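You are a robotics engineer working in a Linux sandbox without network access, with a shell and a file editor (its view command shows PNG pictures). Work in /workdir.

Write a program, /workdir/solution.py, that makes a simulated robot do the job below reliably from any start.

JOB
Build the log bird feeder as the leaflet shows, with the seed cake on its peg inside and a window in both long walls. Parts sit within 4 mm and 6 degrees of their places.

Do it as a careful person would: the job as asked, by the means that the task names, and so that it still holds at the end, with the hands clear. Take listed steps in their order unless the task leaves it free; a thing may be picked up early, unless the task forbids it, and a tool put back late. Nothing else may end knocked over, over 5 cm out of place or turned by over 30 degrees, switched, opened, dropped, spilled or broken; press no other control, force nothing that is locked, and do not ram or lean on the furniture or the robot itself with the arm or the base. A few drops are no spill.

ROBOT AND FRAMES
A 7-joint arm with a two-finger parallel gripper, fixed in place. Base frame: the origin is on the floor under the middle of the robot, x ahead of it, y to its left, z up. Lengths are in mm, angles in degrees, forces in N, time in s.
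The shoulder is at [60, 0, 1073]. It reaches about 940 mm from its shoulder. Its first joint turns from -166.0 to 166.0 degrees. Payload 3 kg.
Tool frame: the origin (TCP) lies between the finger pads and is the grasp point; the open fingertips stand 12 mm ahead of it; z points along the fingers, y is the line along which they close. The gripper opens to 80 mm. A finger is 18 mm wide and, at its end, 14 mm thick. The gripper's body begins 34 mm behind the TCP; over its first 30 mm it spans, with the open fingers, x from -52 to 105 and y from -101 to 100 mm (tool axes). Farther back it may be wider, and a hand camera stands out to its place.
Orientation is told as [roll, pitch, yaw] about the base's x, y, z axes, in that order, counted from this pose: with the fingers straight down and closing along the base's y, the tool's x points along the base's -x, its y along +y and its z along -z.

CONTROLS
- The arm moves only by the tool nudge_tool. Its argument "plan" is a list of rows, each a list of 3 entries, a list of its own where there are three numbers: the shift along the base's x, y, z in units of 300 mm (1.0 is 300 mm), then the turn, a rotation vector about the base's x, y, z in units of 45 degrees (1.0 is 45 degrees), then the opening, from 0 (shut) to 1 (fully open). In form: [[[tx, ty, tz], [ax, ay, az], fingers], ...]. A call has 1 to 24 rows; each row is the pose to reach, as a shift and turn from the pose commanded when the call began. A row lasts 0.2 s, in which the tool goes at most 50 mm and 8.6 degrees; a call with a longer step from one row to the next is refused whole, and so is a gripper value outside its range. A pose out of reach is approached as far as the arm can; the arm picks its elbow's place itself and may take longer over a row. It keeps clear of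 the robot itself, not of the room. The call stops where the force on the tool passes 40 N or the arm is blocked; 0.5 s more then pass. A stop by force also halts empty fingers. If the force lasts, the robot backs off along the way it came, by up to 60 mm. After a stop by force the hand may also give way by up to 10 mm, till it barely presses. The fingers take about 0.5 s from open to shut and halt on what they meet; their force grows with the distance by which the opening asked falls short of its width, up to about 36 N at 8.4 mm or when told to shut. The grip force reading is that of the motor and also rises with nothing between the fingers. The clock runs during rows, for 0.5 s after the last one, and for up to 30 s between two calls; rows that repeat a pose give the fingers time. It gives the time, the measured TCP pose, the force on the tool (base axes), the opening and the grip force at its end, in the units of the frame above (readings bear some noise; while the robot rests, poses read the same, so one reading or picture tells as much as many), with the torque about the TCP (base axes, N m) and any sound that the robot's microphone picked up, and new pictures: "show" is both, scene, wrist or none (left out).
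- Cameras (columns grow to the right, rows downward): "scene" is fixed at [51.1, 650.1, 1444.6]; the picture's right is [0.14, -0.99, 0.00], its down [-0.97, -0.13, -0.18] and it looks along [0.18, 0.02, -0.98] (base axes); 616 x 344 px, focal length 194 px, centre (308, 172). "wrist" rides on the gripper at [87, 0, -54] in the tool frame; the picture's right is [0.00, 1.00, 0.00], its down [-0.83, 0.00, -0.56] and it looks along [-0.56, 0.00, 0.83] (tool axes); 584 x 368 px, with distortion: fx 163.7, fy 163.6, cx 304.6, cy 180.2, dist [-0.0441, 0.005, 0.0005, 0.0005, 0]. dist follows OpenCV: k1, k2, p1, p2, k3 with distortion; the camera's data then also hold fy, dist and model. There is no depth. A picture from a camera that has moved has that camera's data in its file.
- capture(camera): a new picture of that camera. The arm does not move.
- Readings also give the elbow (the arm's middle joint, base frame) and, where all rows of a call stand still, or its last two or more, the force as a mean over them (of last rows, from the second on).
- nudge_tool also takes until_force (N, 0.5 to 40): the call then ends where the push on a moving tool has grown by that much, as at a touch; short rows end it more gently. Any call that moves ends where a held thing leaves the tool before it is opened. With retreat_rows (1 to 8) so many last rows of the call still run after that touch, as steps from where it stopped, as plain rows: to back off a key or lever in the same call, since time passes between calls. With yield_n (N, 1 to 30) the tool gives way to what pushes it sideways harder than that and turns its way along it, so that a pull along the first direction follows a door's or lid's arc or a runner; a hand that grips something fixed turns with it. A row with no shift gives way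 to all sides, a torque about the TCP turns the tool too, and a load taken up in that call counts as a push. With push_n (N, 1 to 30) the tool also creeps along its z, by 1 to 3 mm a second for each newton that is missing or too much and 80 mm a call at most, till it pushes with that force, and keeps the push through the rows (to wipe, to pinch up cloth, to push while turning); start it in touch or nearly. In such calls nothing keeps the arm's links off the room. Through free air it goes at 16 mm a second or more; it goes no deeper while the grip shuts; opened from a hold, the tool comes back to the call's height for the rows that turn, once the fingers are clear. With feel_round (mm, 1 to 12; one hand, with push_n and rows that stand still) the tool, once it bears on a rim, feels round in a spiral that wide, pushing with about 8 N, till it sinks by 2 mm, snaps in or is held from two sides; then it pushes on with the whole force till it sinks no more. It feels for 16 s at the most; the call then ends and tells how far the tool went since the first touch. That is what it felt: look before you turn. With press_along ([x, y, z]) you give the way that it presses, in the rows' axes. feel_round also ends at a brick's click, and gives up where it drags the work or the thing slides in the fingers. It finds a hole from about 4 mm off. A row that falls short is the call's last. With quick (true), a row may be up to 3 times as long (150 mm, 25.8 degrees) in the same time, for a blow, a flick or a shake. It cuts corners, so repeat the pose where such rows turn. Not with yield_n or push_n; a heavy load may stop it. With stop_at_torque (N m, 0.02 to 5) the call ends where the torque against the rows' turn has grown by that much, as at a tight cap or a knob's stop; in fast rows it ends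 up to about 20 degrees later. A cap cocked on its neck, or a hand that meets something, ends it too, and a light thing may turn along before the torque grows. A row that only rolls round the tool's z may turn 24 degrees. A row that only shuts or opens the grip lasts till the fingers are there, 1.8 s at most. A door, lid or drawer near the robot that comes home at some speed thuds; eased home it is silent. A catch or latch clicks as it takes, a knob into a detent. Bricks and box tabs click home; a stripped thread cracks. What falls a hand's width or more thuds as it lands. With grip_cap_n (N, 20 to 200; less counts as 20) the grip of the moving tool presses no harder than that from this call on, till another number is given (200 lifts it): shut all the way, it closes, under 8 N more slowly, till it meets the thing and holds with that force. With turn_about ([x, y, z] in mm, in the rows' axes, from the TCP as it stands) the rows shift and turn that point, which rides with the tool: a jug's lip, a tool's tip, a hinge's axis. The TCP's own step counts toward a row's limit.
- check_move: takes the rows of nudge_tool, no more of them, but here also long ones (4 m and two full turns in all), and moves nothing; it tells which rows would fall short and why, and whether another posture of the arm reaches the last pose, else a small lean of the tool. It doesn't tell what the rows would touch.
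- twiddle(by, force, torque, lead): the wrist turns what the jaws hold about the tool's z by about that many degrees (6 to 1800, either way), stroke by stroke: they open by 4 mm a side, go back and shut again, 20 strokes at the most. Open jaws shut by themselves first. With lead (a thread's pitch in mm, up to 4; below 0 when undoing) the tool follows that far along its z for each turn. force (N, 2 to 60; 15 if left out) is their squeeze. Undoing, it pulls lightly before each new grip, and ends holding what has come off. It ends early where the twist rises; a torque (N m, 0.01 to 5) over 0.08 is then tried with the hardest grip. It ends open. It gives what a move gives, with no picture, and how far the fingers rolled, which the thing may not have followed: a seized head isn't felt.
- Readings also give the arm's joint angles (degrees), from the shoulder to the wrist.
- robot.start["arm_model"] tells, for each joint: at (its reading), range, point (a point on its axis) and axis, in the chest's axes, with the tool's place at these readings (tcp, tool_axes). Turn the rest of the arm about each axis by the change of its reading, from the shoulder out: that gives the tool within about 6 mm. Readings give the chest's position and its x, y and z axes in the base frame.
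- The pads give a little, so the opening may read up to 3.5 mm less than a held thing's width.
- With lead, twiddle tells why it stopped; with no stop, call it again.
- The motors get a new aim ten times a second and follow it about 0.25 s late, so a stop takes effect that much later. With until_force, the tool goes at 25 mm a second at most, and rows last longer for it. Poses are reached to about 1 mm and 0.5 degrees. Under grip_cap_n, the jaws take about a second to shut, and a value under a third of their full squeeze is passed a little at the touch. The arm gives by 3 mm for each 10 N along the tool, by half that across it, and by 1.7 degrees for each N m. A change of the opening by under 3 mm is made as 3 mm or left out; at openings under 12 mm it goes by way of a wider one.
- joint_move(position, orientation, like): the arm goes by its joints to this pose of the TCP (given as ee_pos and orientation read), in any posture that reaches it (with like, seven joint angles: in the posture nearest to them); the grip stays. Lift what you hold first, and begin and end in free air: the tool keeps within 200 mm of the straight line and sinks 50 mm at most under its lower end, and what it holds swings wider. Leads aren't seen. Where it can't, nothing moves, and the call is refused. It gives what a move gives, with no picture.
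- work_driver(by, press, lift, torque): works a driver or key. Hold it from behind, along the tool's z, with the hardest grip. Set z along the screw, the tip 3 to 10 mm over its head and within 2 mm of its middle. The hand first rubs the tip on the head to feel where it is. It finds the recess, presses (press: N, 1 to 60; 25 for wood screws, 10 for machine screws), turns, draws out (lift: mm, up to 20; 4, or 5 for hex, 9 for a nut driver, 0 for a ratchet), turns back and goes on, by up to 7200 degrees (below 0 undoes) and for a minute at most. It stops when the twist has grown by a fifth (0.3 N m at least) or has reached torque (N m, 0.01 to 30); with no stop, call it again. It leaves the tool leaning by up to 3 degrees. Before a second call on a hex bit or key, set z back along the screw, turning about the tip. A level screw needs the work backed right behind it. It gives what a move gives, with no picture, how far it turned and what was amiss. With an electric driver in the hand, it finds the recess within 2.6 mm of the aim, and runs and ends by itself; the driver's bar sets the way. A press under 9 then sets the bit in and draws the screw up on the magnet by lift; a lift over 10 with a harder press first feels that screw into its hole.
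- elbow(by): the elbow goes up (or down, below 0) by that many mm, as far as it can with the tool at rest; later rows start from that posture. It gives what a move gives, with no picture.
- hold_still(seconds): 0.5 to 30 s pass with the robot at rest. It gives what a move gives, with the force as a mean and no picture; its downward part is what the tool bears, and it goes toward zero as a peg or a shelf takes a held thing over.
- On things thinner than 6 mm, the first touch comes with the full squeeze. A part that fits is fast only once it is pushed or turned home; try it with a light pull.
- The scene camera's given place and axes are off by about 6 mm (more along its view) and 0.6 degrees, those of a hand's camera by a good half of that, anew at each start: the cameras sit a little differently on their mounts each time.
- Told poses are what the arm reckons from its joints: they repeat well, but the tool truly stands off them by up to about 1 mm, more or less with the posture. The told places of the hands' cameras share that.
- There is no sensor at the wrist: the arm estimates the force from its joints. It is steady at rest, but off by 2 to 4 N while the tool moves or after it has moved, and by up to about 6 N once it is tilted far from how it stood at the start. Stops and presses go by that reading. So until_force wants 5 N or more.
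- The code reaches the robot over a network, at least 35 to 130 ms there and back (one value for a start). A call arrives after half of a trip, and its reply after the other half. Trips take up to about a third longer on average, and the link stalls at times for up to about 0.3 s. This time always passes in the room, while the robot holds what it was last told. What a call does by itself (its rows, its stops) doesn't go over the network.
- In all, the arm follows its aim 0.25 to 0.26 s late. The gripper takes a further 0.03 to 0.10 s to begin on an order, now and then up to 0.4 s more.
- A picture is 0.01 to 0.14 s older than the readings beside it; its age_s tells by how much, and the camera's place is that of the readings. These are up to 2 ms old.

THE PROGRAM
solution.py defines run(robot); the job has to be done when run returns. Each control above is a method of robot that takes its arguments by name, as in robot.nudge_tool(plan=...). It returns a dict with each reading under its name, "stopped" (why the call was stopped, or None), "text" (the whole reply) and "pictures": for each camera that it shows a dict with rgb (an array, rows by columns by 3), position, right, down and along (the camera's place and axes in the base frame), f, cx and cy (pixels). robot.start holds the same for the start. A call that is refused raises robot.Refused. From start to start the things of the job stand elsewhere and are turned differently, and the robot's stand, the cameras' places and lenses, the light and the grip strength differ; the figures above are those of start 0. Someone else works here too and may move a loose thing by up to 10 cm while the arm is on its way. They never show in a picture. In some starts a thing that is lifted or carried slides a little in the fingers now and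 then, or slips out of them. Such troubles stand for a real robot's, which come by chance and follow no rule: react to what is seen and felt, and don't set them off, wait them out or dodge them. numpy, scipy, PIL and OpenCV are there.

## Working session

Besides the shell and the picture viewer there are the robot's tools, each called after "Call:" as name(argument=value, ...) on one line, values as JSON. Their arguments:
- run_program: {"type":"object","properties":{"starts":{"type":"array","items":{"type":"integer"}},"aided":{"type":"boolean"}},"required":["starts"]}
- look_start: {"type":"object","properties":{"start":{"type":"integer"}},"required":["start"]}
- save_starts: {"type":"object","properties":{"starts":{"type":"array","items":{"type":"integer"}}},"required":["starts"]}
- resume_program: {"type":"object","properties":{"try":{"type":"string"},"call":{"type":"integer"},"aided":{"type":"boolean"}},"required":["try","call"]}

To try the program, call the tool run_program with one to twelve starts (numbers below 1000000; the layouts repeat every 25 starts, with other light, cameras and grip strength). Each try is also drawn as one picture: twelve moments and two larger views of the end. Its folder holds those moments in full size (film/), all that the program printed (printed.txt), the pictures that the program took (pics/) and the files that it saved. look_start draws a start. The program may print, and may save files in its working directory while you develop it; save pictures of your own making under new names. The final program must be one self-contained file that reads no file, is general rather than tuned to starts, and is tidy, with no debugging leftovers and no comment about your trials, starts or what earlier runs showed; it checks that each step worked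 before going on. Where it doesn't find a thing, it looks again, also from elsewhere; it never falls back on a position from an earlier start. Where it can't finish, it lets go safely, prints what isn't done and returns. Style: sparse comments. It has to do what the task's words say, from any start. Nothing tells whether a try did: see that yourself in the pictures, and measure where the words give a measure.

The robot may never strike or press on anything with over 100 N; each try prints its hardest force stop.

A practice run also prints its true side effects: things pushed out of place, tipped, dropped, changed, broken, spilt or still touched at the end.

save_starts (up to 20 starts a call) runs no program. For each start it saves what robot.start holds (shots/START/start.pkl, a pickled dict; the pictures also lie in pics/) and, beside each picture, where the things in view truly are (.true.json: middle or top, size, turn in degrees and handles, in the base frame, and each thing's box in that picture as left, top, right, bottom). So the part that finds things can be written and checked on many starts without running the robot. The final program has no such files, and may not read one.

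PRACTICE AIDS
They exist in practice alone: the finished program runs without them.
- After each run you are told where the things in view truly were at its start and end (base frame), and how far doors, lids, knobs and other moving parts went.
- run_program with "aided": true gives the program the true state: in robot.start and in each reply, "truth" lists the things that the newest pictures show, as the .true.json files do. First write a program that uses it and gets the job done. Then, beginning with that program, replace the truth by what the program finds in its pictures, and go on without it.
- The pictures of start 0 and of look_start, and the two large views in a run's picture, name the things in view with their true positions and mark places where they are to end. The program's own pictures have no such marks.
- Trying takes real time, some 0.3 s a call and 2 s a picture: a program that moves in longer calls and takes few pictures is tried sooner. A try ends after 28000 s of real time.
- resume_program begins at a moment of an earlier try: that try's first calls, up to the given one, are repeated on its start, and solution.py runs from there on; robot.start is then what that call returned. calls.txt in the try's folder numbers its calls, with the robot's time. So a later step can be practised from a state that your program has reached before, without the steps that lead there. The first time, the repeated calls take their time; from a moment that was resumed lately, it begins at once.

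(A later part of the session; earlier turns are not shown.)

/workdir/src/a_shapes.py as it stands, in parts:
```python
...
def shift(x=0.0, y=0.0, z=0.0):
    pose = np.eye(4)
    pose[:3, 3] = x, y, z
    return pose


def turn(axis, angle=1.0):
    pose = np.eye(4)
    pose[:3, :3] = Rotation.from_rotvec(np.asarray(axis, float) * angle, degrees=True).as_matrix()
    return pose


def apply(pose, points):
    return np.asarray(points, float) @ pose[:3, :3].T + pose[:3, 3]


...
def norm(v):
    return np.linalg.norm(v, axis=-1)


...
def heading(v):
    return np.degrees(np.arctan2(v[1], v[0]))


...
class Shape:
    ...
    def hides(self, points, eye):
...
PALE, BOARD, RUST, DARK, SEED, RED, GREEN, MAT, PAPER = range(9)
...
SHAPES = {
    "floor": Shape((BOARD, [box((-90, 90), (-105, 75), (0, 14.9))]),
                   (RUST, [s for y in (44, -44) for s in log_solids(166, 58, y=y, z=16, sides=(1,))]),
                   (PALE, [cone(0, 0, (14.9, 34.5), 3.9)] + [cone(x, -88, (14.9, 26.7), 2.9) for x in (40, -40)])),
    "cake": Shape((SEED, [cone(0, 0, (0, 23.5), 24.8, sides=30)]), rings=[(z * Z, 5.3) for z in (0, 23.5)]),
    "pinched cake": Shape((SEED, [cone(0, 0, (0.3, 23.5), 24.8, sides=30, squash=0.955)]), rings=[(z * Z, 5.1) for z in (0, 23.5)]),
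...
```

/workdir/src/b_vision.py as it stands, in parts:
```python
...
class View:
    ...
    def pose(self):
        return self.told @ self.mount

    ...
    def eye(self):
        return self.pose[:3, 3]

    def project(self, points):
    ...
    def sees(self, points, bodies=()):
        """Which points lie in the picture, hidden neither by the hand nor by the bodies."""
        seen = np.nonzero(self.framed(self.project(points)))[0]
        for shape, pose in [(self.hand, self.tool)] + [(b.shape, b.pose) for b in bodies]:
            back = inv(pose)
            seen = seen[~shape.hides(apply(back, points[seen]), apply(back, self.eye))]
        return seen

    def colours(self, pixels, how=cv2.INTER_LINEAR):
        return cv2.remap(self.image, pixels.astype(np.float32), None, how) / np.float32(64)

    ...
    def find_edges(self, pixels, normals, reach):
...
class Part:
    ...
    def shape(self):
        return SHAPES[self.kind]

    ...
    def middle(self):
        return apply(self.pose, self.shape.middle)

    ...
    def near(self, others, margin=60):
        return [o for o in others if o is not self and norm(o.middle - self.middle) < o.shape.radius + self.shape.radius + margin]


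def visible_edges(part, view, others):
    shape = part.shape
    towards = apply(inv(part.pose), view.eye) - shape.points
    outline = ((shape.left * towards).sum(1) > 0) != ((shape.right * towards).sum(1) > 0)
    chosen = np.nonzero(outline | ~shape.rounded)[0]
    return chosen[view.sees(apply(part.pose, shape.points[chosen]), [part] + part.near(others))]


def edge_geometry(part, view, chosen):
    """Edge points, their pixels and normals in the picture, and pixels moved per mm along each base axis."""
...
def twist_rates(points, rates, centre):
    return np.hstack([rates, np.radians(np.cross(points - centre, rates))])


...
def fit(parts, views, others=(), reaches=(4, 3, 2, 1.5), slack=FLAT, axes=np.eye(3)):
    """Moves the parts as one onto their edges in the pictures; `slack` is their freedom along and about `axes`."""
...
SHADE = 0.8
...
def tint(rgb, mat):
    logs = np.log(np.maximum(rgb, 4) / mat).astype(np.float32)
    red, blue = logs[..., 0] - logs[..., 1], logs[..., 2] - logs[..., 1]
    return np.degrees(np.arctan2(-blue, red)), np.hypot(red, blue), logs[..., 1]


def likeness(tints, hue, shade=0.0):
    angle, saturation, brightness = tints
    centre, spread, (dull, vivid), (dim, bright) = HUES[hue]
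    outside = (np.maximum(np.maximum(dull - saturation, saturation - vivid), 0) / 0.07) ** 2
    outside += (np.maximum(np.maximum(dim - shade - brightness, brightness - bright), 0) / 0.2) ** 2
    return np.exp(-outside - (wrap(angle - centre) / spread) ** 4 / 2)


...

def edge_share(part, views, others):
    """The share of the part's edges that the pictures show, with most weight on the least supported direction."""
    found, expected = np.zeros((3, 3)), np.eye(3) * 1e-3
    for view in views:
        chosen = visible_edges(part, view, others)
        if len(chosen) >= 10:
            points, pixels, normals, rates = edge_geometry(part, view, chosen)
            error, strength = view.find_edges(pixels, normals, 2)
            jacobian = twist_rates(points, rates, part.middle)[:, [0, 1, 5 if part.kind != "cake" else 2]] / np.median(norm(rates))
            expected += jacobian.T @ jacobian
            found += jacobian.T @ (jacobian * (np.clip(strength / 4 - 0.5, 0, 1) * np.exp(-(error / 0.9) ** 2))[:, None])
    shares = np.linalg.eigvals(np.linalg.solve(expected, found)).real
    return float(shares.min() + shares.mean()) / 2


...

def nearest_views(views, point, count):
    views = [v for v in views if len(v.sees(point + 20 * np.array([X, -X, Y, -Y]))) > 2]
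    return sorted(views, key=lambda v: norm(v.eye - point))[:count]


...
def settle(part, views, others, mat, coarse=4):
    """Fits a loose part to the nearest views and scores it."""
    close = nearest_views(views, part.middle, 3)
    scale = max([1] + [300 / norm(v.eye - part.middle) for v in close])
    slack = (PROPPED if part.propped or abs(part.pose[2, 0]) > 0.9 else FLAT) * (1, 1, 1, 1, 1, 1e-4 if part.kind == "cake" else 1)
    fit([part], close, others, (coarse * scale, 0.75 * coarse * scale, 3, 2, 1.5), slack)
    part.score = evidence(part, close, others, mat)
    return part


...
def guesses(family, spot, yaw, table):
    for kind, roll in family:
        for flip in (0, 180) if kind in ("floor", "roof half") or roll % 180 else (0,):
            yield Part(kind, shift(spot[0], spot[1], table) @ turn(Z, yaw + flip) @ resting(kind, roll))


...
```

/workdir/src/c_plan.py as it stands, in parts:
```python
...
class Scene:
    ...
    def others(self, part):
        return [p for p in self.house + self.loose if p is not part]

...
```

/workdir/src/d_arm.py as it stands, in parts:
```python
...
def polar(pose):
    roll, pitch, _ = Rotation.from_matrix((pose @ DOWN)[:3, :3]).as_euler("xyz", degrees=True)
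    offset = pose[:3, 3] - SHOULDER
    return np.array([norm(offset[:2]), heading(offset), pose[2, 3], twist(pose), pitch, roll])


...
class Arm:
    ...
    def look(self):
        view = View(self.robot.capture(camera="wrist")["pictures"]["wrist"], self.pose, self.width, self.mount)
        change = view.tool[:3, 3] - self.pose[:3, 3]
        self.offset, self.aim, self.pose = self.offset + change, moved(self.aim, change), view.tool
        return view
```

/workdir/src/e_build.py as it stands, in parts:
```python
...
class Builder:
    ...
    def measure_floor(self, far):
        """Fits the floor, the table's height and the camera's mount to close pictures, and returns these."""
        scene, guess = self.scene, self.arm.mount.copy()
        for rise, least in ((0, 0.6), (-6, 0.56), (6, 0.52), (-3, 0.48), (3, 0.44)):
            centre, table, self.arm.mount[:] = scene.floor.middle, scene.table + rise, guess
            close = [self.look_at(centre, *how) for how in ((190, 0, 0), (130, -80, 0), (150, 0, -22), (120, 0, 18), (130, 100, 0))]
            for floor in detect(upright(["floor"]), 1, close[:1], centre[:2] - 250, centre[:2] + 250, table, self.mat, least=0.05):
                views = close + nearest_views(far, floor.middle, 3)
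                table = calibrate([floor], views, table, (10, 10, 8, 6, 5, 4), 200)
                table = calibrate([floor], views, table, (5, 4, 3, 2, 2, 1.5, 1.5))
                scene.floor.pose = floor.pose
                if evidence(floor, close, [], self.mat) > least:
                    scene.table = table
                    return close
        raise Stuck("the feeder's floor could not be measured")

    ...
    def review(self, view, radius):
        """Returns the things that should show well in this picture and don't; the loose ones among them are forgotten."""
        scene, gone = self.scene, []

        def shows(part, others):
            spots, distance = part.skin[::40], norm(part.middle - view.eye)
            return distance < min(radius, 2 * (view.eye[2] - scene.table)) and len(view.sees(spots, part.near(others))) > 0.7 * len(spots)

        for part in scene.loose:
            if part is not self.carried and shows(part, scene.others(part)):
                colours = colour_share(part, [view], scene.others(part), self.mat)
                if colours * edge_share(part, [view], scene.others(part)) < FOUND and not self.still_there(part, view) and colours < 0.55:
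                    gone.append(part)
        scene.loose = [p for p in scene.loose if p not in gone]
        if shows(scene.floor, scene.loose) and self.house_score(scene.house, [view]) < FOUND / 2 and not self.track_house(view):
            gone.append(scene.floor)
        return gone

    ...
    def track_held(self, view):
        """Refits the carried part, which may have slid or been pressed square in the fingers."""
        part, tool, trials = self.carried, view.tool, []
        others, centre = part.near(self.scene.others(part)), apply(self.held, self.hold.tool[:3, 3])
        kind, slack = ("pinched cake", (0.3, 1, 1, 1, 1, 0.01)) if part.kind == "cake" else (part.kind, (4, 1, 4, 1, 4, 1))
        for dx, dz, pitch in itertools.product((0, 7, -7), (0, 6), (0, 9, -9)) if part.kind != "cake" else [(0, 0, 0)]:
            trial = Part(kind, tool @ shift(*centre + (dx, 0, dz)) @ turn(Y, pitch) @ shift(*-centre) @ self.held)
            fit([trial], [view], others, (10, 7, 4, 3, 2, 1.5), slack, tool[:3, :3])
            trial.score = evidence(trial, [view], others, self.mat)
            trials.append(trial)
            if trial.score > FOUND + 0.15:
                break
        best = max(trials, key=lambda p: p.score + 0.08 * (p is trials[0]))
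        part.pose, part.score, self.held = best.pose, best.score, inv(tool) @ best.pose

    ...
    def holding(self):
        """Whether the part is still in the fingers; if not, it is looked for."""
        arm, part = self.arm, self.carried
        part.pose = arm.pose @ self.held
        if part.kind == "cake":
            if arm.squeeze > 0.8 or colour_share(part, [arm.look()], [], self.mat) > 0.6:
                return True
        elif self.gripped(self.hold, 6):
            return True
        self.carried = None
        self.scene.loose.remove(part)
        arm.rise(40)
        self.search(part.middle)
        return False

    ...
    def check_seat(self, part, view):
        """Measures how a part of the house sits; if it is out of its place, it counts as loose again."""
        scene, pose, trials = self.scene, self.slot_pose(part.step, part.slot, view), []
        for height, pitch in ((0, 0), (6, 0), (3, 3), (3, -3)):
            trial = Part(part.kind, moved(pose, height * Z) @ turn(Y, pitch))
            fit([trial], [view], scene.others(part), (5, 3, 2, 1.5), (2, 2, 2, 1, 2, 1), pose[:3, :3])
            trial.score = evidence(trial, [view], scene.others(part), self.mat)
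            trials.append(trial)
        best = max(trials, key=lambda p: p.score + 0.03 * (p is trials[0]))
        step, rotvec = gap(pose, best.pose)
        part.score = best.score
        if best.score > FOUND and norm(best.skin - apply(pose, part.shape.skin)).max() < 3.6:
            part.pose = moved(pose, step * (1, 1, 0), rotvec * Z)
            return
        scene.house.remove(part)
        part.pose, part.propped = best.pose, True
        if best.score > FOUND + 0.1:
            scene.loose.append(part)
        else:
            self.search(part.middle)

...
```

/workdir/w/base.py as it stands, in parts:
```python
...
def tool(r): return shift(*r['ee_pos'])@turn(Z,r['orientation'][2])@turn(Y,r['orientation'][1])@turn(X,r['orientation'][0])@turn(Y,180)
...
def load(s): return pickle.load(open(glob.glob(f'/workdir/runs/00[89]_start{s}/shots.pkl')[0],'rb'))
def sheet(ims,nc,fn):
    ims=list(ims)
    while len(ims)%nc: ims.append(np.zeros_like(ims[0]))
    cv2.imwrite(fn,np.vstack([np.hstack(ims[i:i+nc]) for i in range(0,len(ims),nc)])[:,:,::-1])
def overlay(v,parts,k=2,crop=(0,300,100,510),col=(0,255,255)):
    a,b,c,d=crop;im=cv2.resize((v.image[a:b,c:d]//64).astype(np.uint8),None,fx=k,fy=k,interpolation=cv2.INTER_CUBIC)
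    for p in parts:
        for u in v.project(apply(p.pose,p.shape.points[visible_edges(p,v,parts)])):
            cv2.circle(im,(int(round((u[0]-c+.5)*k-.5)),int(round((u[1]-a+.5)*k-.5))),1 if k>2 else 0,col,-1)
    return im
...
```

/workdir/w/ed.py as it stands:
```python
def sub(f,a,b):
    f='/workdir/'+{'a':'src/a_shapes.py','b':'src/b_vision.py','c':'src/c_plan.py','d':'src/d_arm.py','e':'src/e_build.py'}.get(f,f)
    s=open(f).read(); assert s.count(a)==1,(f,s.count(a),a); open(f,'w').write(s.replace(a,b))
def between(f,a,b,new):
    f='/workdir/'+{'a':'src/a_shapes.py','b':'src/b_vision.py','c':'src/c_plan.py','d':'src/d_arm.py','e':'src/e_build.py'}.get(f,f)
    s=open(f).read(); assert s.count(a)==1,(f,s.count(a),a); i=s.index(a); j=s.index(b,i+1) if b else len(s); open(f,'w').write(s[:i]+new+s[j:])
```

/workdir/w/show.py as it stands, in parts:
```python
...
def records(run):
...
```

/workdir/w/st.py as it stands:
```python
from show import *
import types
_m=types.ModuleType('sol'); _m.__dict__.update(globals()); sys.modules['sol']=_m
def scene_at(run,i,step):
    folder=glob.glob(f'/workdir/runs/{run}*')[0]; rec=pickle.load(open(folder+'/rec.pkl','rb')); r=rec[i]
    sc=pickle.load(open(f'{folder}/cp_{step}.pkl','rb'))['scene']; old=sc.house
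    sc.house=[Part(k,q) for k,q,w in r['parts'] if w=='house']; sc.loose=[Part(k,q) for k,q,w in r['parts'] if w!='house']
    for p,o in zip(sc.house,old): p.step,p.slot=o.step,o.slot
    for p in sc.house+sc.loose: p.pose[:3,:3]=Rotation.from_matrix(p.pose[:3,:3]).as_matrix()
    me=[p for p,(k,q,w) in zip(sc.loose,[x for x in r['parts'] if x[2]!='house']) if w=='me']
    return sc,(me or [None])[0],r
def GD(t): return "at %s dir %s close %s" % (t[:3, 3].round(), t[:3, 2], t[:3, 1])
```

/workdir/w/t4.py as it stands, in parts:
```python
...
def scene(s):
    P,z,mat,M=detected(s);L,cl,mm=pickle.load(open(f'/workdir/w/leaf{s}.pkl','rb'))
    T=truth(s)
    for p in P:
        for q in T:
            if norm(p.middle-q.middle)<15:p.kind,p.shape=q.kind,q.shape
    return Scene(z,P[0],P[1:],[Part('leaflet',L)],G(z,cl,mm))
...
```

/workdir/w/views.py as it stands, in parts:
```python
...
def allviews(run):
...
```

View /workdir/w/a.png

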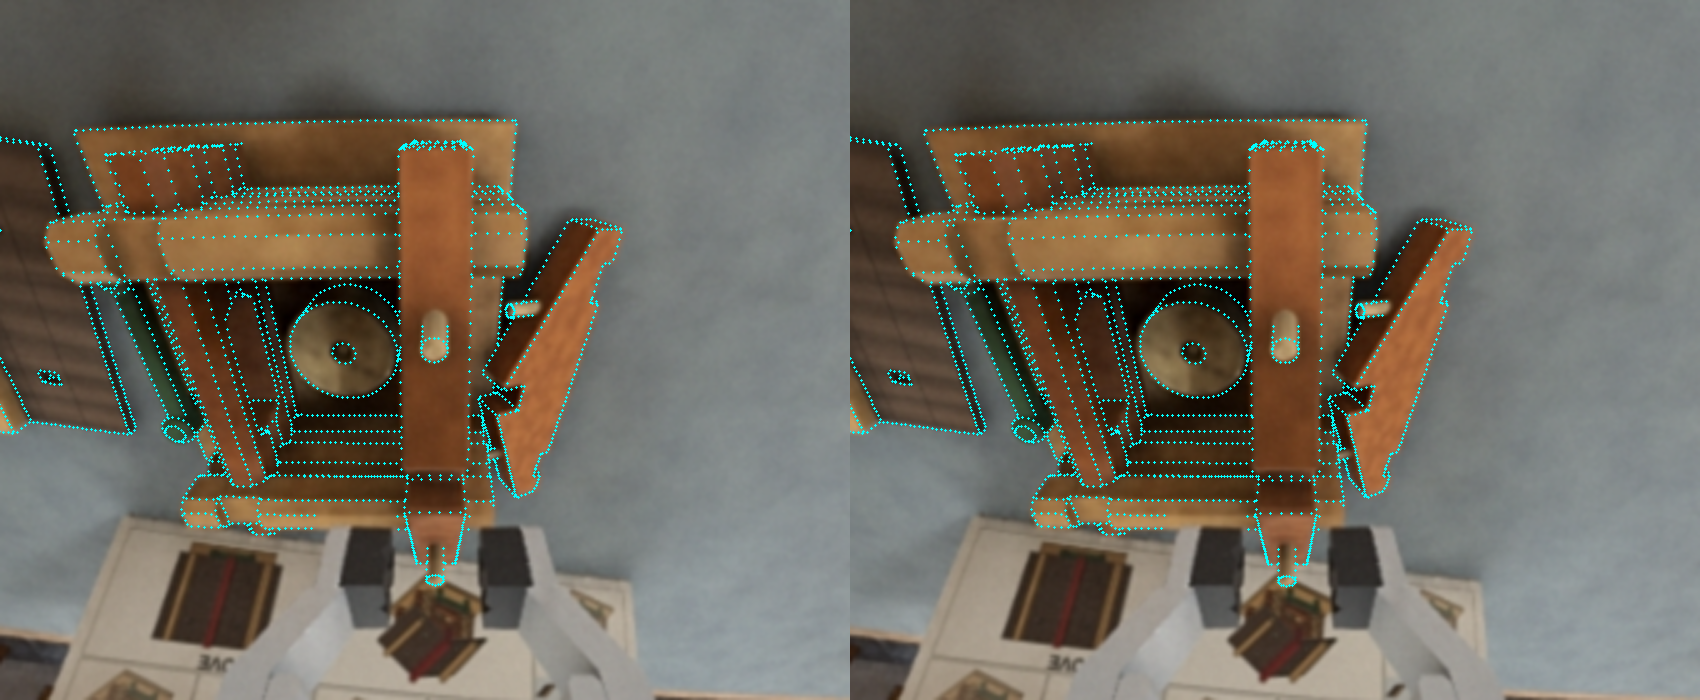

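```bash
cd /workdir/w
cat > t9.py <<'EOF'
from ed import *
between('b','def edge_share(part, views, others):','def nearest_views(','''def edge_share(parts, views, others):
    """The share of the parts' edges that the pictures show, with most weight on the least supported direction."""
    found, expected = np.zeros((3, 3)), np.eye(3) * 1e-3
    for part, view in itertools.product(parts, views):
        chosen = visible_edges(part, view, [*parts, *others])
        if len(chosen) >= 10:
            points, pixels, normals, rates = edge_geometry(part, view, chosen)
            error, strength = view.find_edges(pixels, normals, 2)
            jacobian = twist_rates(points, rates, parts[0].middle)[:, [0, 1, 5 if parts[0].kind != "cake" else 2]] / np.median(norm(rates))
            expected += jacobian.T @ jacobian
            found += jacobian.T @ (jacobian * (np.clip(strength / 4 - 0.5, 0, 1) * np.exp(-(error / 0.9) ** 2))[:, None])
    shares = np.linalg.eigvals(np.linalg.solve(expected, found)).real
    return float(shares.min() + shares.mean()) / 2


def visible_faces(part, view, others):
    """Points on the faces that the picture should show, and their colours."""
    spots, normals = apply(part.pose, part.shape.spots), part.shape.normals @ part.pose[:3, :3].T
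    facing = np.nonzero((normals * (view.eye - spots)).sum(1) > 0.4 * norm(view.eye - spots))[0]
    facing = facing[view.sees(spots[facing], [part] + part.near(others))]
    return spots[facing], part.shape.hues[facing]


def colour_share(parts, views, others, mat):
    """The share of the parts' faces that show their colours."""
    matches = [[0]]
    for part, view in itertools.product(parts, views):
        spots, hues = visible_faces(part, view, [*parts, *others])
        if len(spots):
            tints = tint(view.colours(view.project(spots)[None])[0], mat)
            matches += [likeness(tints, hue, SHADE)[hues == hue] for hue in set(hues)]
    return float(np.concatenate(matches).mean())


def evidence(parts, views, others, mat):
    return edge_share(parts, views, others) * colour_share(parts, views, others, mat)


''')
sub('b','part.score = evidence(part, close, others, mat)','part.score = evidence([part], close, others, mat)')
sub('e','if evidence(floor, close, [], self.mat) > least','if evidence([floor], close, [], self.mat) > least')
sub('e','colours = colour_share(part, [view]','colours = colour_share([part], [view]')
sub('e','edge_share(part, [view]','edge_share([part], [view]')
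sub('e','trial.score = evidence(trial, [view], others, self.mat)','trial.score = evidence([trial], [view], others, self.mat)')
sub('e','trial.score = evidence(trial, [view], scene.others(part), self.mat)','trial.score = evidence([trial], [view], scene.others(part), self.mat)')
sub('e','colour_share(part, [arm.look()]','colour_share([part], [arm.look()]')
EOF
python3 t9.py; cat > t9.py <<'EOF'
from st import *
rng=np.random.default_rng(0); out=[]
for s in (204,208,214,220,223,209,206,210):
    rec,get=records('034_start%d'%s)
    for i,r in enumerate(rec):
        if r['tag'] in('held','seated') and rng.random()<0.3:
            r,v,P=get(i); house=[p for p,q in zip(P,r['parts']) if q[2]=='house']; loose=[p for p in P if p not in house]
            if min(norm(p.middle-v.eye) for p in house)>230: continue
            t0=time.time(); good=evidence(house,[v],loose,r['mat']); t1=time.time()-t0
            n=sum(len(visible_edges(p,v,P)) for p in house)
            a=rng.uniform(0,6.3); d=rng.uniform(12,60); c=house[0].middle
            ch=shift(*c+d*np.array([np.cos(a),np.sin(a),0]))@turn(Z,rng.uniform(-15,15))@shift(*-c)
            h2=[Part(p.kind,ch@p.pose) for p in house]; fit(h2,[v],loose,(6,4,2.5,1.5),(3,3,.3,1e-3,1e-3,2))
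            out.append((len(house),n,good,evidence(h2,[v],loose,r['mat']),t1,s,i))
for o in sorted(out): print('%d:%d %.2f/%.2f'%o[:4],end=' | ')
print(np.mean([o[4] for o in out]))
EOF
OMP_NUM_THREADS=1 python3 t9.py
```

```text
1:541 0.67/0.07 | 1:549 0.41/0.03 | 1:560 0.70/0.06 | 1:561 0.54/0.04 | 1:697 0.67/0.06 | 1:701 0.70/0.02 | 1:752 0.71/0.07 | 2:599 0.28/0.02 | 2:782 0.55/0.03 | 3:727 0.58/0.03 | 3:785 0.32/0.10 | 4:822 0.47/0.09 | 4:824 0.49/0.06 | 4:949 0.58/0.02 | 5:756 0.54/0.03 | 5:811 0.40/0.02 | 5:828 0.33/0.06 | 5:896 0.36/0.10 | 5:933 0.61/0.06 | 5:943 0.54/0.03 | 5:966 0.50/0.03 | 5:1022 0.63/0.02 | 6:984 0.48/0.03 | 6:1152 0.55/0.02 | 6:1154 0.44/0.01 | 6:1162 0.58/0.03 | 6:1208 0.42/0.03 | 7:1081 0.45/0.06 | 7:1124 0.40/0.04 | 7:1165 0.54/0.06 | 8:1017 0.36/0.03 | 8:1181 0.45/0.01 | 9:970 0.39/0.03 | 9:1087 0.35/0.03 | 9:1088 0.45/0.03 | 9:1117 0.31/0.01 | 9:1194 0.56/0.06 | 9:1310 0.47/0.16 | 10:1229 0.42/0.03 | 10:1287 0.42/0.04 | 10:1296 0.27/0.03 | 10:1375 0.47/0.03 | 11:1052 0.25/0.03 | 11:1331 0.39/0.03 | 11:1347 0.43/0.03 | 11:1354 0.50/0.06 | 11:1380 0.42/0.03 | 12:1177 0.30/0.04 | 12:1289 0.15/0.03 | 13:1191 0.50/0.03 | 13:1306 0.39/0.02 | 13:1319 0.35/0.02 | 13:1504 0.41/0.04 | 14:1303 0.27/0.03 | 14:1351 0.38/0.03 | 14:1516 0.39/0.07 | 14:1580 0.40/0.04 | 14:1658 0.46/0.03 | 15:1197 0.36/0.03 | 15:1477 0.32/0.01 | 15:1667 0.38/0.05 | 16:106 0.26/0.00 | 16:345 0.43/0.00 | 16:357 0.42/0.05 | 16:410 0.62/0.05 | 16:530 0.61/0.08 | 17:22 0.22/0.00 | 17:141 0.44/0.00 | 17:188 0.29/0.02 | 17:235 0.56/0.06 | 17:338 0.61/0.00 | 17:438 0.47/0.01 | 17:443 0.59/0.08 | 17:1198 0.39/0.04 | 0.052589313403980154
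```

```bash
cd /workdir/w; cat calls.py; cat > t9.py <<'EOF'
from st import *
start,rep=pickle.load(open('/workdir/runs/034_start222/replies.pkl','rb'))
for i in range(116,146):
    n,k,o=rep[i]
    if n!='capture': print(i+1,n,len(k.get('plan',[])),polar(tool(o)).round(),np.round(o['joint angles']),o['stopped'])
print(rep[141][2]['text'][:700])
EOF
OMP_NUM_THREADS=1 python3 t9.py
```

```text
import sys,pickle,glob,numpy as np
f=glob.glob(f'/workdir/runs/{sys.argv[1]}*')[0]; st,R=pickle.load(open(f+'/replies.pkl','rb'))
for i in range(int(sys.argv[2]),min(int(sys.argv[3]),len(R))+1):
    n,k,o=R[i-1]
    if n=='capture': print(i,'cap'); continue
    p=k.get('plan'); print(i,n[:5],len(p) if p else '', 'ask %.1f'%(p[-1][2]*80) if p else '', np.round(np.array(p[-1][0])*300,1) if p else '', '->',o.get('t'),o.get('ee_pos'),'w',o.get('width'),'f',o.get('finger_force'),o.get('wrist_force'),(o.get('stopped') or '')[:45])
118 nudge_tool 24 [524.  53. 821. 153.  43.  -0.] [  35.   22.   18.  135. -127.   28.  -35.] None
119 nudge_tool 3 [523.  55. 818. 158.  45.   0.] [  34.   22.   20.  135. -136.   29.  -31.] None
121 nudge_tool 1 [524.  55. 803. 158.  45.   0.] [  35.   25.   20.  134. -138.   30.  -30.] None
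122 nudge_tool 9 [524.  55. 763. 158.  45.   0.] [  35.   32.   20.  132. -142.   34.  -27.] None
123 nudge_tool 3 [524.  55. 762. 158.  45.   0.] [  35.   32.   20.  132. -142.   34.  -27.] None
124 nudge_tool 3 [524.  55. 793. 158.  45.   0.] [  34.   27.   20.  134. -139.   31.  -29.] None
126 nudge_tool 16 [554.  53. 871. 142. -45.   0.] [  14.   47.   39.   92.   -2.   86. -142.] None
128 nudge_tool 1 [555.  53. 860. 142. -45.   0.] [  15.   48.   38.   92.   -2.   86. -142.] None
129 nudge_tool 7 [555.  53. 852. 142. -45.   0.] [  15.   49.   38.   92.   -3.   85. -142.] stopped in row 7: the force on the tool changed by as much as was asked; the commanded pose now lies on the row's line, as far along as the tool got
130 nudge_tool 3 [555.  53. 852. 142. -45.   0.] [  15.   49.   38.   92.   -3.   85. -142.] None
131 nudge_tool 5 [572.  52. 893. 144. -45.   0.] [  15.   48.   39.   86.   -2.   91. -142.] None
133 nudge_tool 24 [547.  54. 937. -23. -45.  -0.] [ 123.   32.  -62.  122.  165.   -6. -122.] None
134 nudge_tool 4 [544.  54. 934. -39. -45.   0.] [ 122.   40.  -60.  115.  165.  -17. -105.] None
136 nudge_tool 1 [544.  54. 916. -38. -45.  -0.] [ 121.   42.  -59.  116.  165.  -15. -103.] None
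137 nudge_tool 9 [544.  54. 877. -38. -45.   0.] [120.  47. -56. 116. 165. -12. -99.] None
138 nudge_tool 3 [544.  54. 877. -38. -45.  -0.] [120.  47. -56. 116. 165. -12. -99.] None
139 nudge_tool 3 [543.  54. 906. -38. -45.  -0.] [ 121.   43.  -57.  116.  162.  -14. -100.] None
141 nudge_tool 24 [558.  57. 901.   0. -18.   0.] [  45.   30.   17.  101.  163.  -32. -166.] None
142 nudge_tool 4 [557.  57. 910.   0. -19.   0.] [  45.   29.   18.  101.  163.  -33. -166.] None
143 nudge_tool 19 [557.  57. 909.   1. -19.   0.] [  44.   29.   18.  101.  163.  -33. -166.] None
144 nudge_tool 1 [555.  57. 917.   0. -19.   0.] [  44.   28.   18.  102.  164.  -33. -167.] None
146 nudge_tool 18 [555.  57. 916.   1. -19.   0.] [  43.   28.   19.  102.  164.  -32. -168.] None
t: 269.4
ee_pos: [362.6, 467.6, 910.0]
orientation: [0.1, -18.9, 57.3]
wrist_force: [0.4, 0.3, 2.1]
torque: [-0.07, 0.07, 0.04]
width: 17.5
finger_force: 34.1
joint angles: [44.6, 29.2, 17.6, 101.2, 163.4, -32.7, -166.1]
elbow: [201.0, 174.1, 1311.0]
out of reach, approached as far as the arm can: row 1 (row 1: joint 5, 6 at its end (1 is at the shoulder); short by 32.0 mm and 1.0 degrees)
joints allow a turn about the tool's z of: [280.0, -50.0]
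chest position: [-0.1, -0.1, 1073.1]
chest axes: [[1.0, 0.0, 0.0], [0.0, 1.0, 0.0], [0.0, 0.0, 1.0]]
```

```bash
cd /workdir; cat > solution.py <<'EOF'
import numpy as np
from scipy.spatial.transform import Rotation
def run(robot):
    s=robot.start; print(s['ee_pos'],s['orientation'],s['joint angles'])
    def jm(pos,ori,like):
        try:
            o=robot.joint_move(position=pos,orientation=ori,like=like); print('OK',pos,o['ee_pos'],o['orientation'],o['joint angles'],o['stopped'],o['width']); return True
        except robot.Refused as e: print('refused',pos,ori,str(e)[:400]); return False
    a=np.radians(57)
    if jm(s['ee_pos'],s['orientation'],[57,15,0,120,0,40,0]): return
    for r,z in ((550,1065),(450,1065),(650,1065),(550,1150)):
        if jm([60+r*np.cos(a),r*np.sin(a),z],[0,0,57],[57,10,0,100,0,70,0]): return
EOF
```

```text
(no output)
```

Call:
resume_program(try="034_start222", call=142)

```text
start 222: the program ran to its end; ended at 270 s after 5 calls; force stops 0; side effects: bf long2 is still touched; picture: runs/035_start222/film.png
truly, at the start (base frame, mm): feeder floor middle [594.0, 148.0, 758.0], turned -148.0 degrees; seed cake middle [688.0, -36.0, 752.0], turned 112.0 degrees; short log middle [244.0, 430.0, 752.0], turned 43.0 degrees; short log middle [210.0, 476.0, 752.0], turned -153.0 degrees; window log middle [381.0, 648.0, 752.0], turned 57.0 degrees; window log middle [264.0, 396.0, 752.0], turned 46.0 degrees; short log middle [258.0, 305.0, 752.0], turned 43.0 degrees; short log middle [313.0, 254.0, 752.0], turned 29.0 degrees; window log middle [384.0, 442.0, 752.0], turned 33.0 degrees; window log middle [439.0, 399.0, 752.0], turned 47.0 degrees; short log middle [393.0, 192.0, 752.0], turned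 17.0 degrees; short log middle [450.0, 53.0, 752.0], turned 107.0 degrees; gable middle [473.0, 358.0, 764.0], turned 44.0 degrees; roof half middle [787.0, 32.0, 750.0], turned 56.0 degrees; gable middle [508.0, 318.0, 764.0], turned 40.0 degrees; roof half middle [918.0, -71.0, 750.0], turned 140.0 degrees
truly, at the end (base frame, mm): feeder floor middle [594.0, 148.0, 758.0], turned -148.0 degrees; seed cake middle [602.0, 136.0, 768.0], turned 78.0 degrees; short log middle [244.0, 430.0, 752.0], turned 43.0 degrees; short log middle [210.0, 476.0, 752.0], turned -153.0 degrees; window log middle [381.0, 648.0, 752.0], turned 57.0 degrees; window log middle [625.0, 98.0, 781.0], turned 32.0 degrees; short log middle [258.0, 305.0, 752.0], turned 43.0 degrees; short log middle [313.0, 254.0, 752.0], turned 29.0 degrees; window log middle [351.0, 450.0, 858.0], turned -123.0 degrees; window log middle [439.0, 399.0, 752.0], turned 47.0 degrees; short log middle [650.0, 167.0, 768.0], turned 122.0 degrees; short log middle [553.0, 105.0, 768.0], turned 122.0 degrees; gable middle [473.0, 358.0, 764.0], turned 44.0 degrees; roof half middle [787.0, 32.0, 750.0], turned 56.0 degrees; gable middle [508.0, 318.0, 764.0], turned 40.0 degrees; roof half middle [918.0, -71.0, 750.0], turned 140.0 degrees
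[362.5, 467.8, 909.9] [0.1, -18.9, 57.3] [44.6, 29.2, 17.6, 101.2, 163.4, -32.7, -166.1]
refused [362.5, 467.8, 909.9] [0.1, -18.9, 57.3] it found no way there; nothing moved
refused [np.float64(359.5514692582649), np.float64(461.2688123699832), 1065] [0, 0, 57] it found no way there; nothing moved
refused [np.float64(305.08756575676216), np.float64(377.4017555754408), 1065] [0, 0, 57] it found no way there; nothing moved
refused [np.float64(414.0153727597676), np.float64(545.1358691645256), 1065] [0, 0, 57] it found no way there; nothing moved
refused [np.float64(359.5514692582649), np.float64(461.2688123699832), 1150] [0, 0, 57] it found no way there; nothing moved
```

```bash
cd /workdir; cat > solution.py <<'EOF'
import numpy as np
from scipy.spatial.transform import Rotation
def run(robot):
    s=robot.start
    def jm(pos,ori,like):
        try:
            o=robot.joint_move(position=[float(p) for p in pos],orientation=ori,**({'like':like} if like else {})); print('OK',pos,o['ee_pos'],o['orientation'],o['joint angles'],o['stopped'],o['width']); return True
        except robot.Refused as e: print('refused',np.round(pos),ori,like); return False
    a=np.radians(57); P=lambda r,z,a=a:[60+r*np.cos(a),r*np.sin(a),z]
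    ax=np.array([np.sin(a),-np.cos(a),0])
    o=robot.nudge_tool(plan=[[[0,0,k/10*155/300],(ax*k/10*50/45).tolist(),0] for k in range(1,11)]); print(o['ee_pos'],o['orientation'],o['joint angles'])
    if jm(P(550,1065),[0,0,57],[57,10,0,100,0,70,0]): return
    if jm(P(550,1200),[0,0,57],[57,10,0,100,0,70,0]): return
    if jm(P(550,1065,0),[0,0,0],[0,10,0,100,0,70,0]): return
    if jm(P(550,1065),[0,0,57],None): return
EOF
```

```text
(no output)
```

Call:
resume_program(try="034_start222", call=142)

```text
start 222: the program ran to its end; ended at 278 s after 2 calls; force stops 0; side effects: bf long2 is still touched; picture: runs/036_start222/film.png
truly, at the start (base frame, mm): feeder floor middle [594.0, 148.0, 758.0], turned -148.0 degrees; seed cake middle [688.0, -36.0, 752.0], turned 112.0 degrees; short log middle [244.0, 430.0, 752.0], turned 43.0 degrees; short log middle [210.0, 476.0, 752.0], turned -153.0 degrees; window log middle [381.0, 648.0, 752.0], turned 57.0 degrees; window log middle [264.0, 396.0, 752.0], turned 46.0 degrees; short log middle [258.0, 305.0, 752.0], turned 43.0 degrees; short log middle [313.0, 254.0, 752.0], turned 29.0 degrees; window log middle [384.0, 442.0, 752.0], turned 33.0 degrees; window log middle [439.0, 399.0, 752.0], turned 47.0 degrees; short log middle [393.0, 192.0, 752.0], turned 17.0 degrees; short log middle [450.0, 53.0, 752.0], turned 107.0 degrees; gable middle [473.0, 358.0, 764.0], turned 44.0 degrees; roof half middle [787.0, 32.0, 750.0], turned 56.0 degrees; gable middle [508.0, 318.0, 764.0], turned 40.0 degrees; roof half middle [918.0, -71.0, 750.0], turned 140.0 degrees
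truly, at the end (base frame, mm): feeder floor middle [594.0, 148.0, 758.0], turned -148.0 degrees; seed cake middle [602.0, 136.0, 768.0], turned 78.0 degrees; short log middle [244.0, 430.0, 752.0], turned 43.0 degrees; short log middle [210.0, 476.0, 752.0], turned -153.0 degrees; window log middle [381.0, 648.0, 752.0], turned 57.0 degrees; window log middle [625.0, 98.0, 781.0], turned 32.0 degrees; short log middle [258.0, 305.0, 752.0], turned 43.0 degrees; short log middle [313.0, 254.0, 752.0], turned 29.0 degrees; window log middle [340.0, 431.0, 1022.0], turned -123.0 degrees; window log middle [439.0, 399.0, 752.0], turned 47.0 degrees; short log middle [650.0, 167.0, 768.0], turned 122.0 degrees; short log middle [553.0, 105.0, 768.0], turned 122.0 degrees; gable middle [473.0, 358.0, 764.0], turned 44.0 degrees; roof half middle [787.0, 32.0, 750.0], turned 56.0 degrees; gable middle [508.0, 318.0, 764.0], turned 40.0 degrees; roof half middle [918.0, -71.0, 750.0], turned 140.0 degrees
[361.2, 468.6, 1065.3] [-0.4, -68.7, 57.7] [163.7, 28.3, -104.2, 138.1, 155.7, 23.2, -131.8]
OK [np.float64(359.5514692582649), np.float64(461.2688123699832), 1065] [359.7, 460.6, 1065.2] [-0.1, -0.3, 57.1] [81.9, 0.6, -24.9, 118.8, 0.2, 60.4, -0.2] None 17.5
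```

```bash
cd /workdir/w; cat views.py; cat > t9.py <<'EOF'
from views import *
from st import *
sc=pickle.load(open('/workdir/runs/034_start222/cp_0.pkl','rb')); mat=sc['mat']; mount=sc['arm']['mount']; n=sc['calls']; sc=sc['scene']
start,rep=pickle.load(open('/workdir/runs/034_start222/replies.pkl','rb'))
V=allviews('034_start222')
V=V[:sum(r[0]=='capture' for r in rep[:n])]
for v in V: v.mount=mount
ims=[]
for p in sc.loose:
    if 'notch' in p.kind:
        near=nearest_views(V,p.middle,3); print(p.middle,[round(norm(v.eye-p.middle)) for v in near])
        for g in guesses([('notch-up log',0),('notch-down log',0)],p.middle,heading(p.pose[:,0]),sc.table):
            settle(g,V,sc.others(p),mat); print('   ',g.kind,'%.2f'%g.score,g.middle,[round(evidence([g],[v],sc.others(p),mat),2) for v in near])
            if p.middle[1]>600:
                for v in near:
                    c=v.project(p.middle).astype(int); ims.append(overlay(v,[g],4,(max(c[1]-60,0),c[1]+60,max(c[0]-70,0),c[0]+70)))
sheet(ims,3,'a.png')
EOF
OMP_NUM_THREADS=1 python3 t9.py
```

```text
from base import *
def allviews(run):
    folder=glob.glob(f'/workdir/runs/{run}*')[0]
    start,replies=pickle.load(open(folder+'/replies.pkl','rb'))
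    pics=sorted(glob.glob(folder+'/pics/*_wrist.png'),key=lambda f:int(os.path.basename(f).split('_')[0]))
    ncap=sum(n=='capture' for n,k,o in replies); pics=pics[-ncap:]
    mount=np.eye(4); out=[]; last=start
    for n,k,o in replies:
        if n=='capture':
            p=dict(o['pictures']['wrist']); p['rgb']=cv2.imread(pics[len(out)])[:,:,::-1].copy()
            out.append(View(p,tool(last),last['width'],mount))
        else: last=o
    return out
def oldviews(s):
    start,shots=load(s); mount=np.eye(4)
    return [View(p,tool(r),r['width'],mount) for r,p in shots]
[385.08 442.6  753.2 ] [231, 258, 336]
    notch-up log 0.55 [384.99 442.93 753.2 ] [0.52, 0.7, 0.48]
    notch-down log 0.72 [384.98 442.93 753.2 ] [0.73, 0.71, 0.66]
[440.38 399.58 753.2 ] [207, 282, 313]
    notch-up log 0.56 [440.31 399.88 753.2 ] [0.51, 0.61, 0.53]
    notch-down log 0.66 [440.42 399.78 753.2 ] [0.62, 0.69, 0.64]
[264.89 396.45 753.2 ] [201, 310, 392]
    notch-up log 0.63 [264.87 396.69 753.2 ] [0.72, 0.56, 0.56]
    notch-down log 0.57 [264.97 396.56 753.2 ] [0.72, 0.4, 0.51]
[382.52 647.83 753.2 ] [201, 376, 378]
    notch-up log 0.50 [382.41 648.28 753.2 ] [0.63, 0.26, 0.55]
    notch-down log 0.49 [382.61 648.02 753.2 ] [0.65, 0.25, 0.5]
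```

View /workdir/w/a.png

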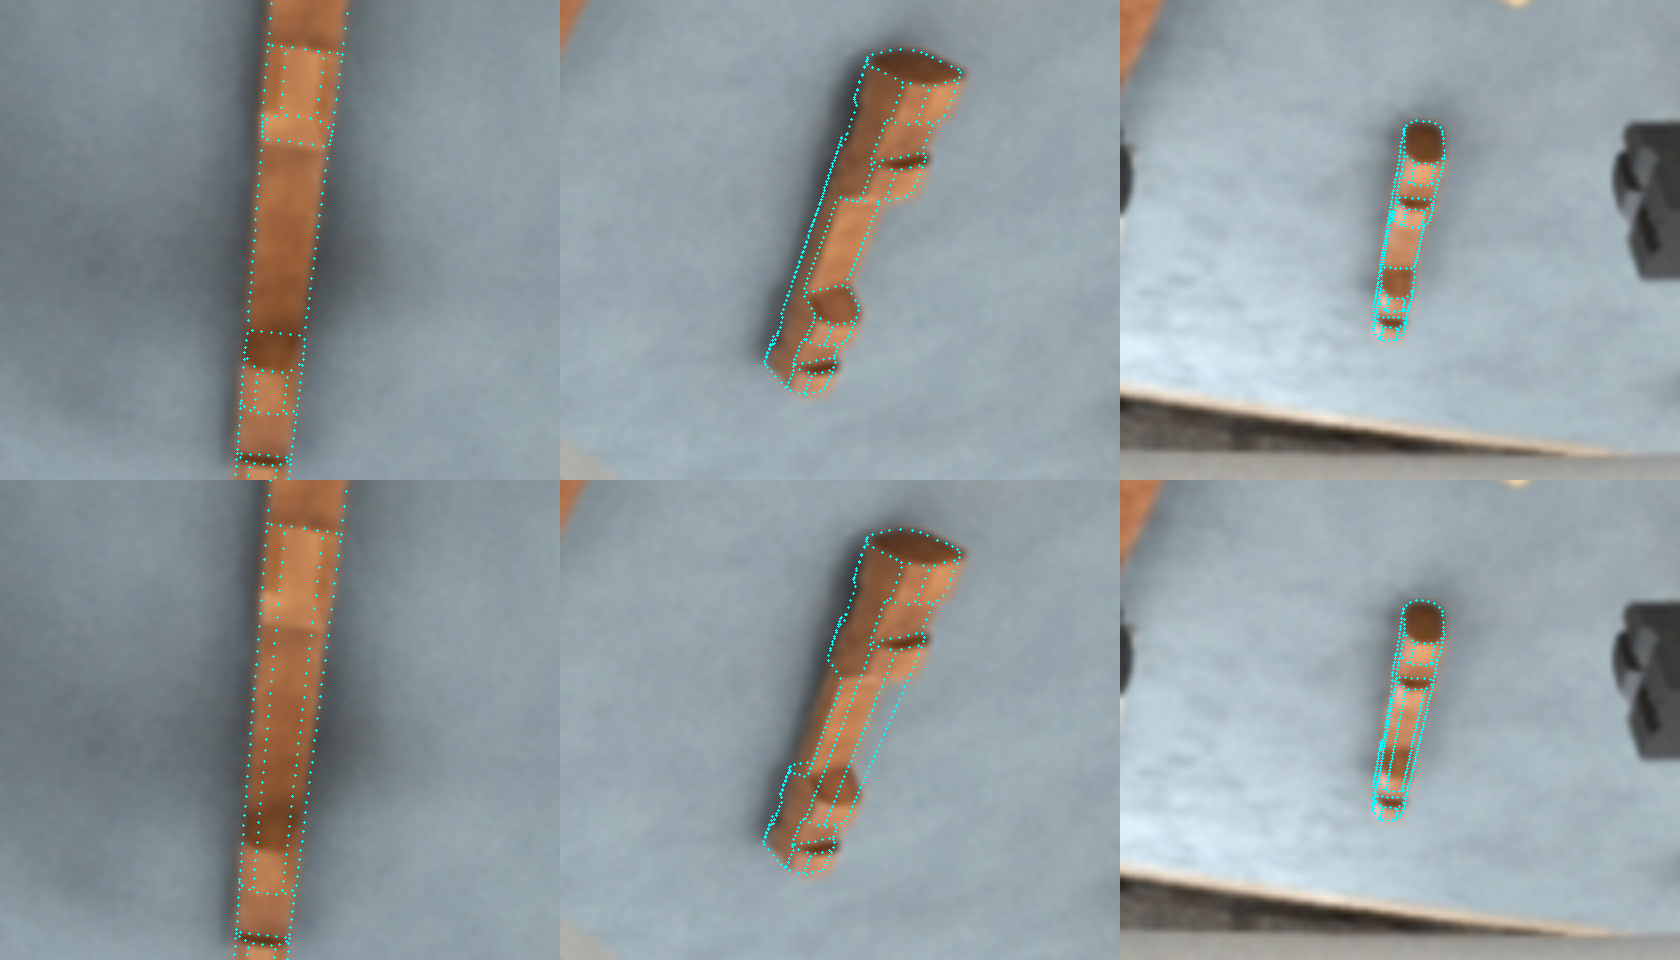

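```bash
cd /workdir/w; cat > t9.py <<'EOF'
from views import *
from st import *
import sys
def section(shape,half):
    s=copy.copy(shape); e=abs(shape.points[:,0])<half; f=abs(shape.spots[:,0])<half
    s.points,s.along,s.left,s.right,s.rounded=(a[e] for a in (shape.points,shape.along,shape.left,shape.right,shape.rounded))
    s.spots,s.normals,s.hues=(a[f] for a in (shape.spots,shape.normals,shape.hues)); return s
for k in ('up','down'): SHAPES[k]=section(SHAPES[f'notch-{k} log'],33)
def plain(part,views,others):
    a=[]
    for view in views:
        ch=visible_edges(part,view,others)
        if len(ch)>5:
            pts,px,nm,rt=edge_geometry(part,view,ch); err,st=view.find_edges(px,nm,2); a.append(np.clip(st/4-.5,0,1)*np.exp(-(err/.9)**2))
    return np.concatenate(a+[[0]]).mean()
def sil(part,views,others,mat):
    out=[]
    for own,other,z in (('up','down',2.5),('down','up',21.5)):
        pts=np.array([(x,y,z) for x in np.linspace(-22,22,9) for y in (-4,0,4)]); vals=[]
        for v in views:
            eye=apply(inv(part.pose),v.eye); ray=pts-eye; far=pts+ray/norm(ray)[:,None]*40
            ok=~np.any([SHAPES[other].hides(far+d*Y,eye+d*Y) for d in (-1.5,1.5)],axis=0)
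            w=apply(part.pose,pts[ok]); w=w[v.sees(w,part.near(others))]
            if len(w): vals+=list(likeness(tint(v.colours(v.project(w)[None])[0],mat),RUST,SHADE))
        out+=[len(vals),np.mean(vals) if vals else np.nan]
    return out
for f in sorted(glob.glob('/workdir/runs/034_*')+glob.glob('/workdir/runs/031_*')):
    run=os.path.basename(f)
    if not os.path.exists(f+'/cp_0.pkl'): continue
    sc=pickle.load(open(f+'/cp_0.pkl','rb')); mat=sc['mat']; mount=sc['arm']['mount']; n=sc['calls']; sc=sc['scene']
    start,rep=pickle.load(open(f+'/replies.pkl','rb'))
    V=allviews(run)[:sum(r[0]=='capture' for r in rep[:n])]
    for v in V: v.mount=mount
    line=[]
    for p in sorted(sc.loose,key=lambda p:p.kind):
        if 'notch' in p.kind:
            near=nearest_views(V,p.middle,5); o=sc.others(p)
            full=[evidence([Part(k,p.pose)],near[:3],o,mat) for k in ('notch-up log','notch-down log')]
            pl=[plain(Part(k,p.pose),near,o) for k in ('up','down')]
            s=sil(p,nearest_views(V,p.middle,8),o,mat)
            line.append('%s %+3.0f %+3.0f (%d:%.1f %d:%.1f)'%(p.kind[6],100*(full[0]-full[1]),100*(pl[0]-pl[1]),*s))
    print(run[-3:],' | '.join(line))
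EOF
OMP_NUM_THREADS=1 python3 t9.py
```

```text
152 d  -4 -25 (24:0.1 77:1.0) | d -10 -39 (71:0.0 86:1.0) | u +14 +42 (70:0.9 60:0.0) | u  +8 +44 (69:0.9 68:0.0)
153 d -15 -38 (8:0.0 37:1.0) | d  -3 -31 (32:0.0 60:0.9) | u  +8 +47 (25:1.0 36:0.0) | u +12 +50 (9:1.0 17:0.0)
155 d -17 -39 (0:nan 49:0.9) | d  -7 -48 (78:0.0 86:0.9) | u +18 +56 (117:1.0 125:0.0) | u  +9 +50 (76:0.9 87:0.0)
156 d -22 -34 (53:0.0 61:0.9) | d -16 -42 (38:0.0 62:0.8) | u +14 +46 (53:1.0 62:0.0) | u +14 +50 (64:1.0 74:0.0)
157 d -10 -11 (67:0.0 128:0.9) | d  -1  +2 (0:nan 52:1.0) | u +10 +37 (88:0.8 75:0.0) | u  +7 +35 (102:0.8 101:0.0)
159 d -19 -54 (79:0.0 83:0.9) | d -14 -44 (70:0.0 70:0.9) | u  +8 +48 (72:1.0 73:0.0) | u +12 +42 (79:1.0 74:0.0)
161 d -20 -46 (87:0.0 81:0.9) | d -14 -36 (84:0.0 84:1.0) | u +18 +48 (71:1.0 97:0.0) | u +10 +39 (27:0.9 78:0.0)
162 d -24 -46 (21:0.1 52:0.9) | d -15 -43 (35:0.0 60:1.0) | u +20 +59 (104:1.0 111:0.0) | u +13 +49 (83:1.0 83:0.0)
165 d -12 -24 (17:0.1 70:0.9) | d -12 -40 (84:0.0 84:1.0) | u +14 +51 (87:0.9 96:0.0) | u +11 +48 (115:1.0 120:0.0)
166 d -16 -35 (68:0.0 83:0.9) | d -11 -11 (37:0.0 76:0.9) | u  +9 +43 (43:0.8 48:0.0) | u +11 +48 (57:0.9 84:0.0)
169 d  -8 -40 (97:0.0 96:0.9) | d  -7 -42 (69:0.0 98:1.0) | u  +7 +24 (60:0.9 88:0.1) | u  +8 +37 (67:0.8 83:0.0)
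171 d -13 -43 (24:0.0 78:1.0) | d  -8 -53 (95:0.0 95:0.9) | u +16 +59 (94:1.0 93:0.0) | u  +9 +54 (63:1.0 84:0.0)
201 d -11 -34 (67:0.0 79:0.9) | d  -3 -29 (6:0.0 94:1.0) | u +19 +54 (90:1.0 98:0.0) | u +16 +46 (72:1.0 72:0.0)
203 d -11 -30 (8:0.0 44:1.0) | d  -8 -28 (35:0.0 60:0.9) | u  +6 +46 (25:1.0 30:0.0) | u  +5 +42 (33:0.7 41:0.0)
204 d -15 -32 (22:0.0 49:0.9) | d -12 -34 (26:0.1 50:1.0) | u  +8 +45 (16:1.0 21:0.0) | u +11 +46 (26:1.0 52:0.0)
206 d -12 -34 (33:0.0 60:0.9) | d -14 -24 (61:0.0 74:1.0) | u  +9 +39 (53:1.0 62:0.0) | u +16 +40 (64:1.0 58:0.0)
208 d -20 -43 (55:0.1 48:1.0) | d  -9 -41 (17:0.0 45:1.0) | u +14 +56 (43:1.0 39:0.0) | u +14 +54 (50:0.9 56:0.0)
209 d -16 -39 (79:0.0 83:0.9) | d -18 -46 (70:0.0 80:1.0) | u  +9 +31 (58:1.0 51:0.0) | u +13 +46 (63:1.0 70:0.1)
210 d -14 -40 (83:0.0 99:1.0) | d -10 -42 (48:0.0 78:1.0) | u  +7 +41 (41:0.9 49:0.0) | u +11 +43 (39:0.9 51:0.0)
214 d -21 -53 (73:0.0 84:1.0) | d -16 -50 (98:0.0 98:1.0) | u +11 +45 (64:0.9 86:0.0) | u +17 +57 (70:1.0 75:0.0)
220 d  -9 -42 (47:0.0 48:1.0) | d -16 -43 (27:0.0 39:0.9) | u +19 +62 (66:1.0 67:0.0) | u +12 +49 (36:0.9 36:0.0)
222 d -17 -28 (44:0.0 53:0.8) | d -11 -24 (8:0.1 36:0.9) | d  +1 +15 (47:0.7 54:0.0) | u  +5 +35 (27:1.0 27:0.0)
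223 d -15 -46 (54:0.0 84:0.8) | d -10 -41 (26:0.1 74:1.0) | u +12 +46 (36:0.9 48:0.0) | u +13 +49 (32:0.8 49:0.0)
224 d -15 -49 (98:0.0 110:1.0) | d  -9 -22 (26:0.0 87:0.9) | u  +9 +38 (71:0.9 75:0.0) | u  +4 +45 (53:1.0 67:0.0)
```

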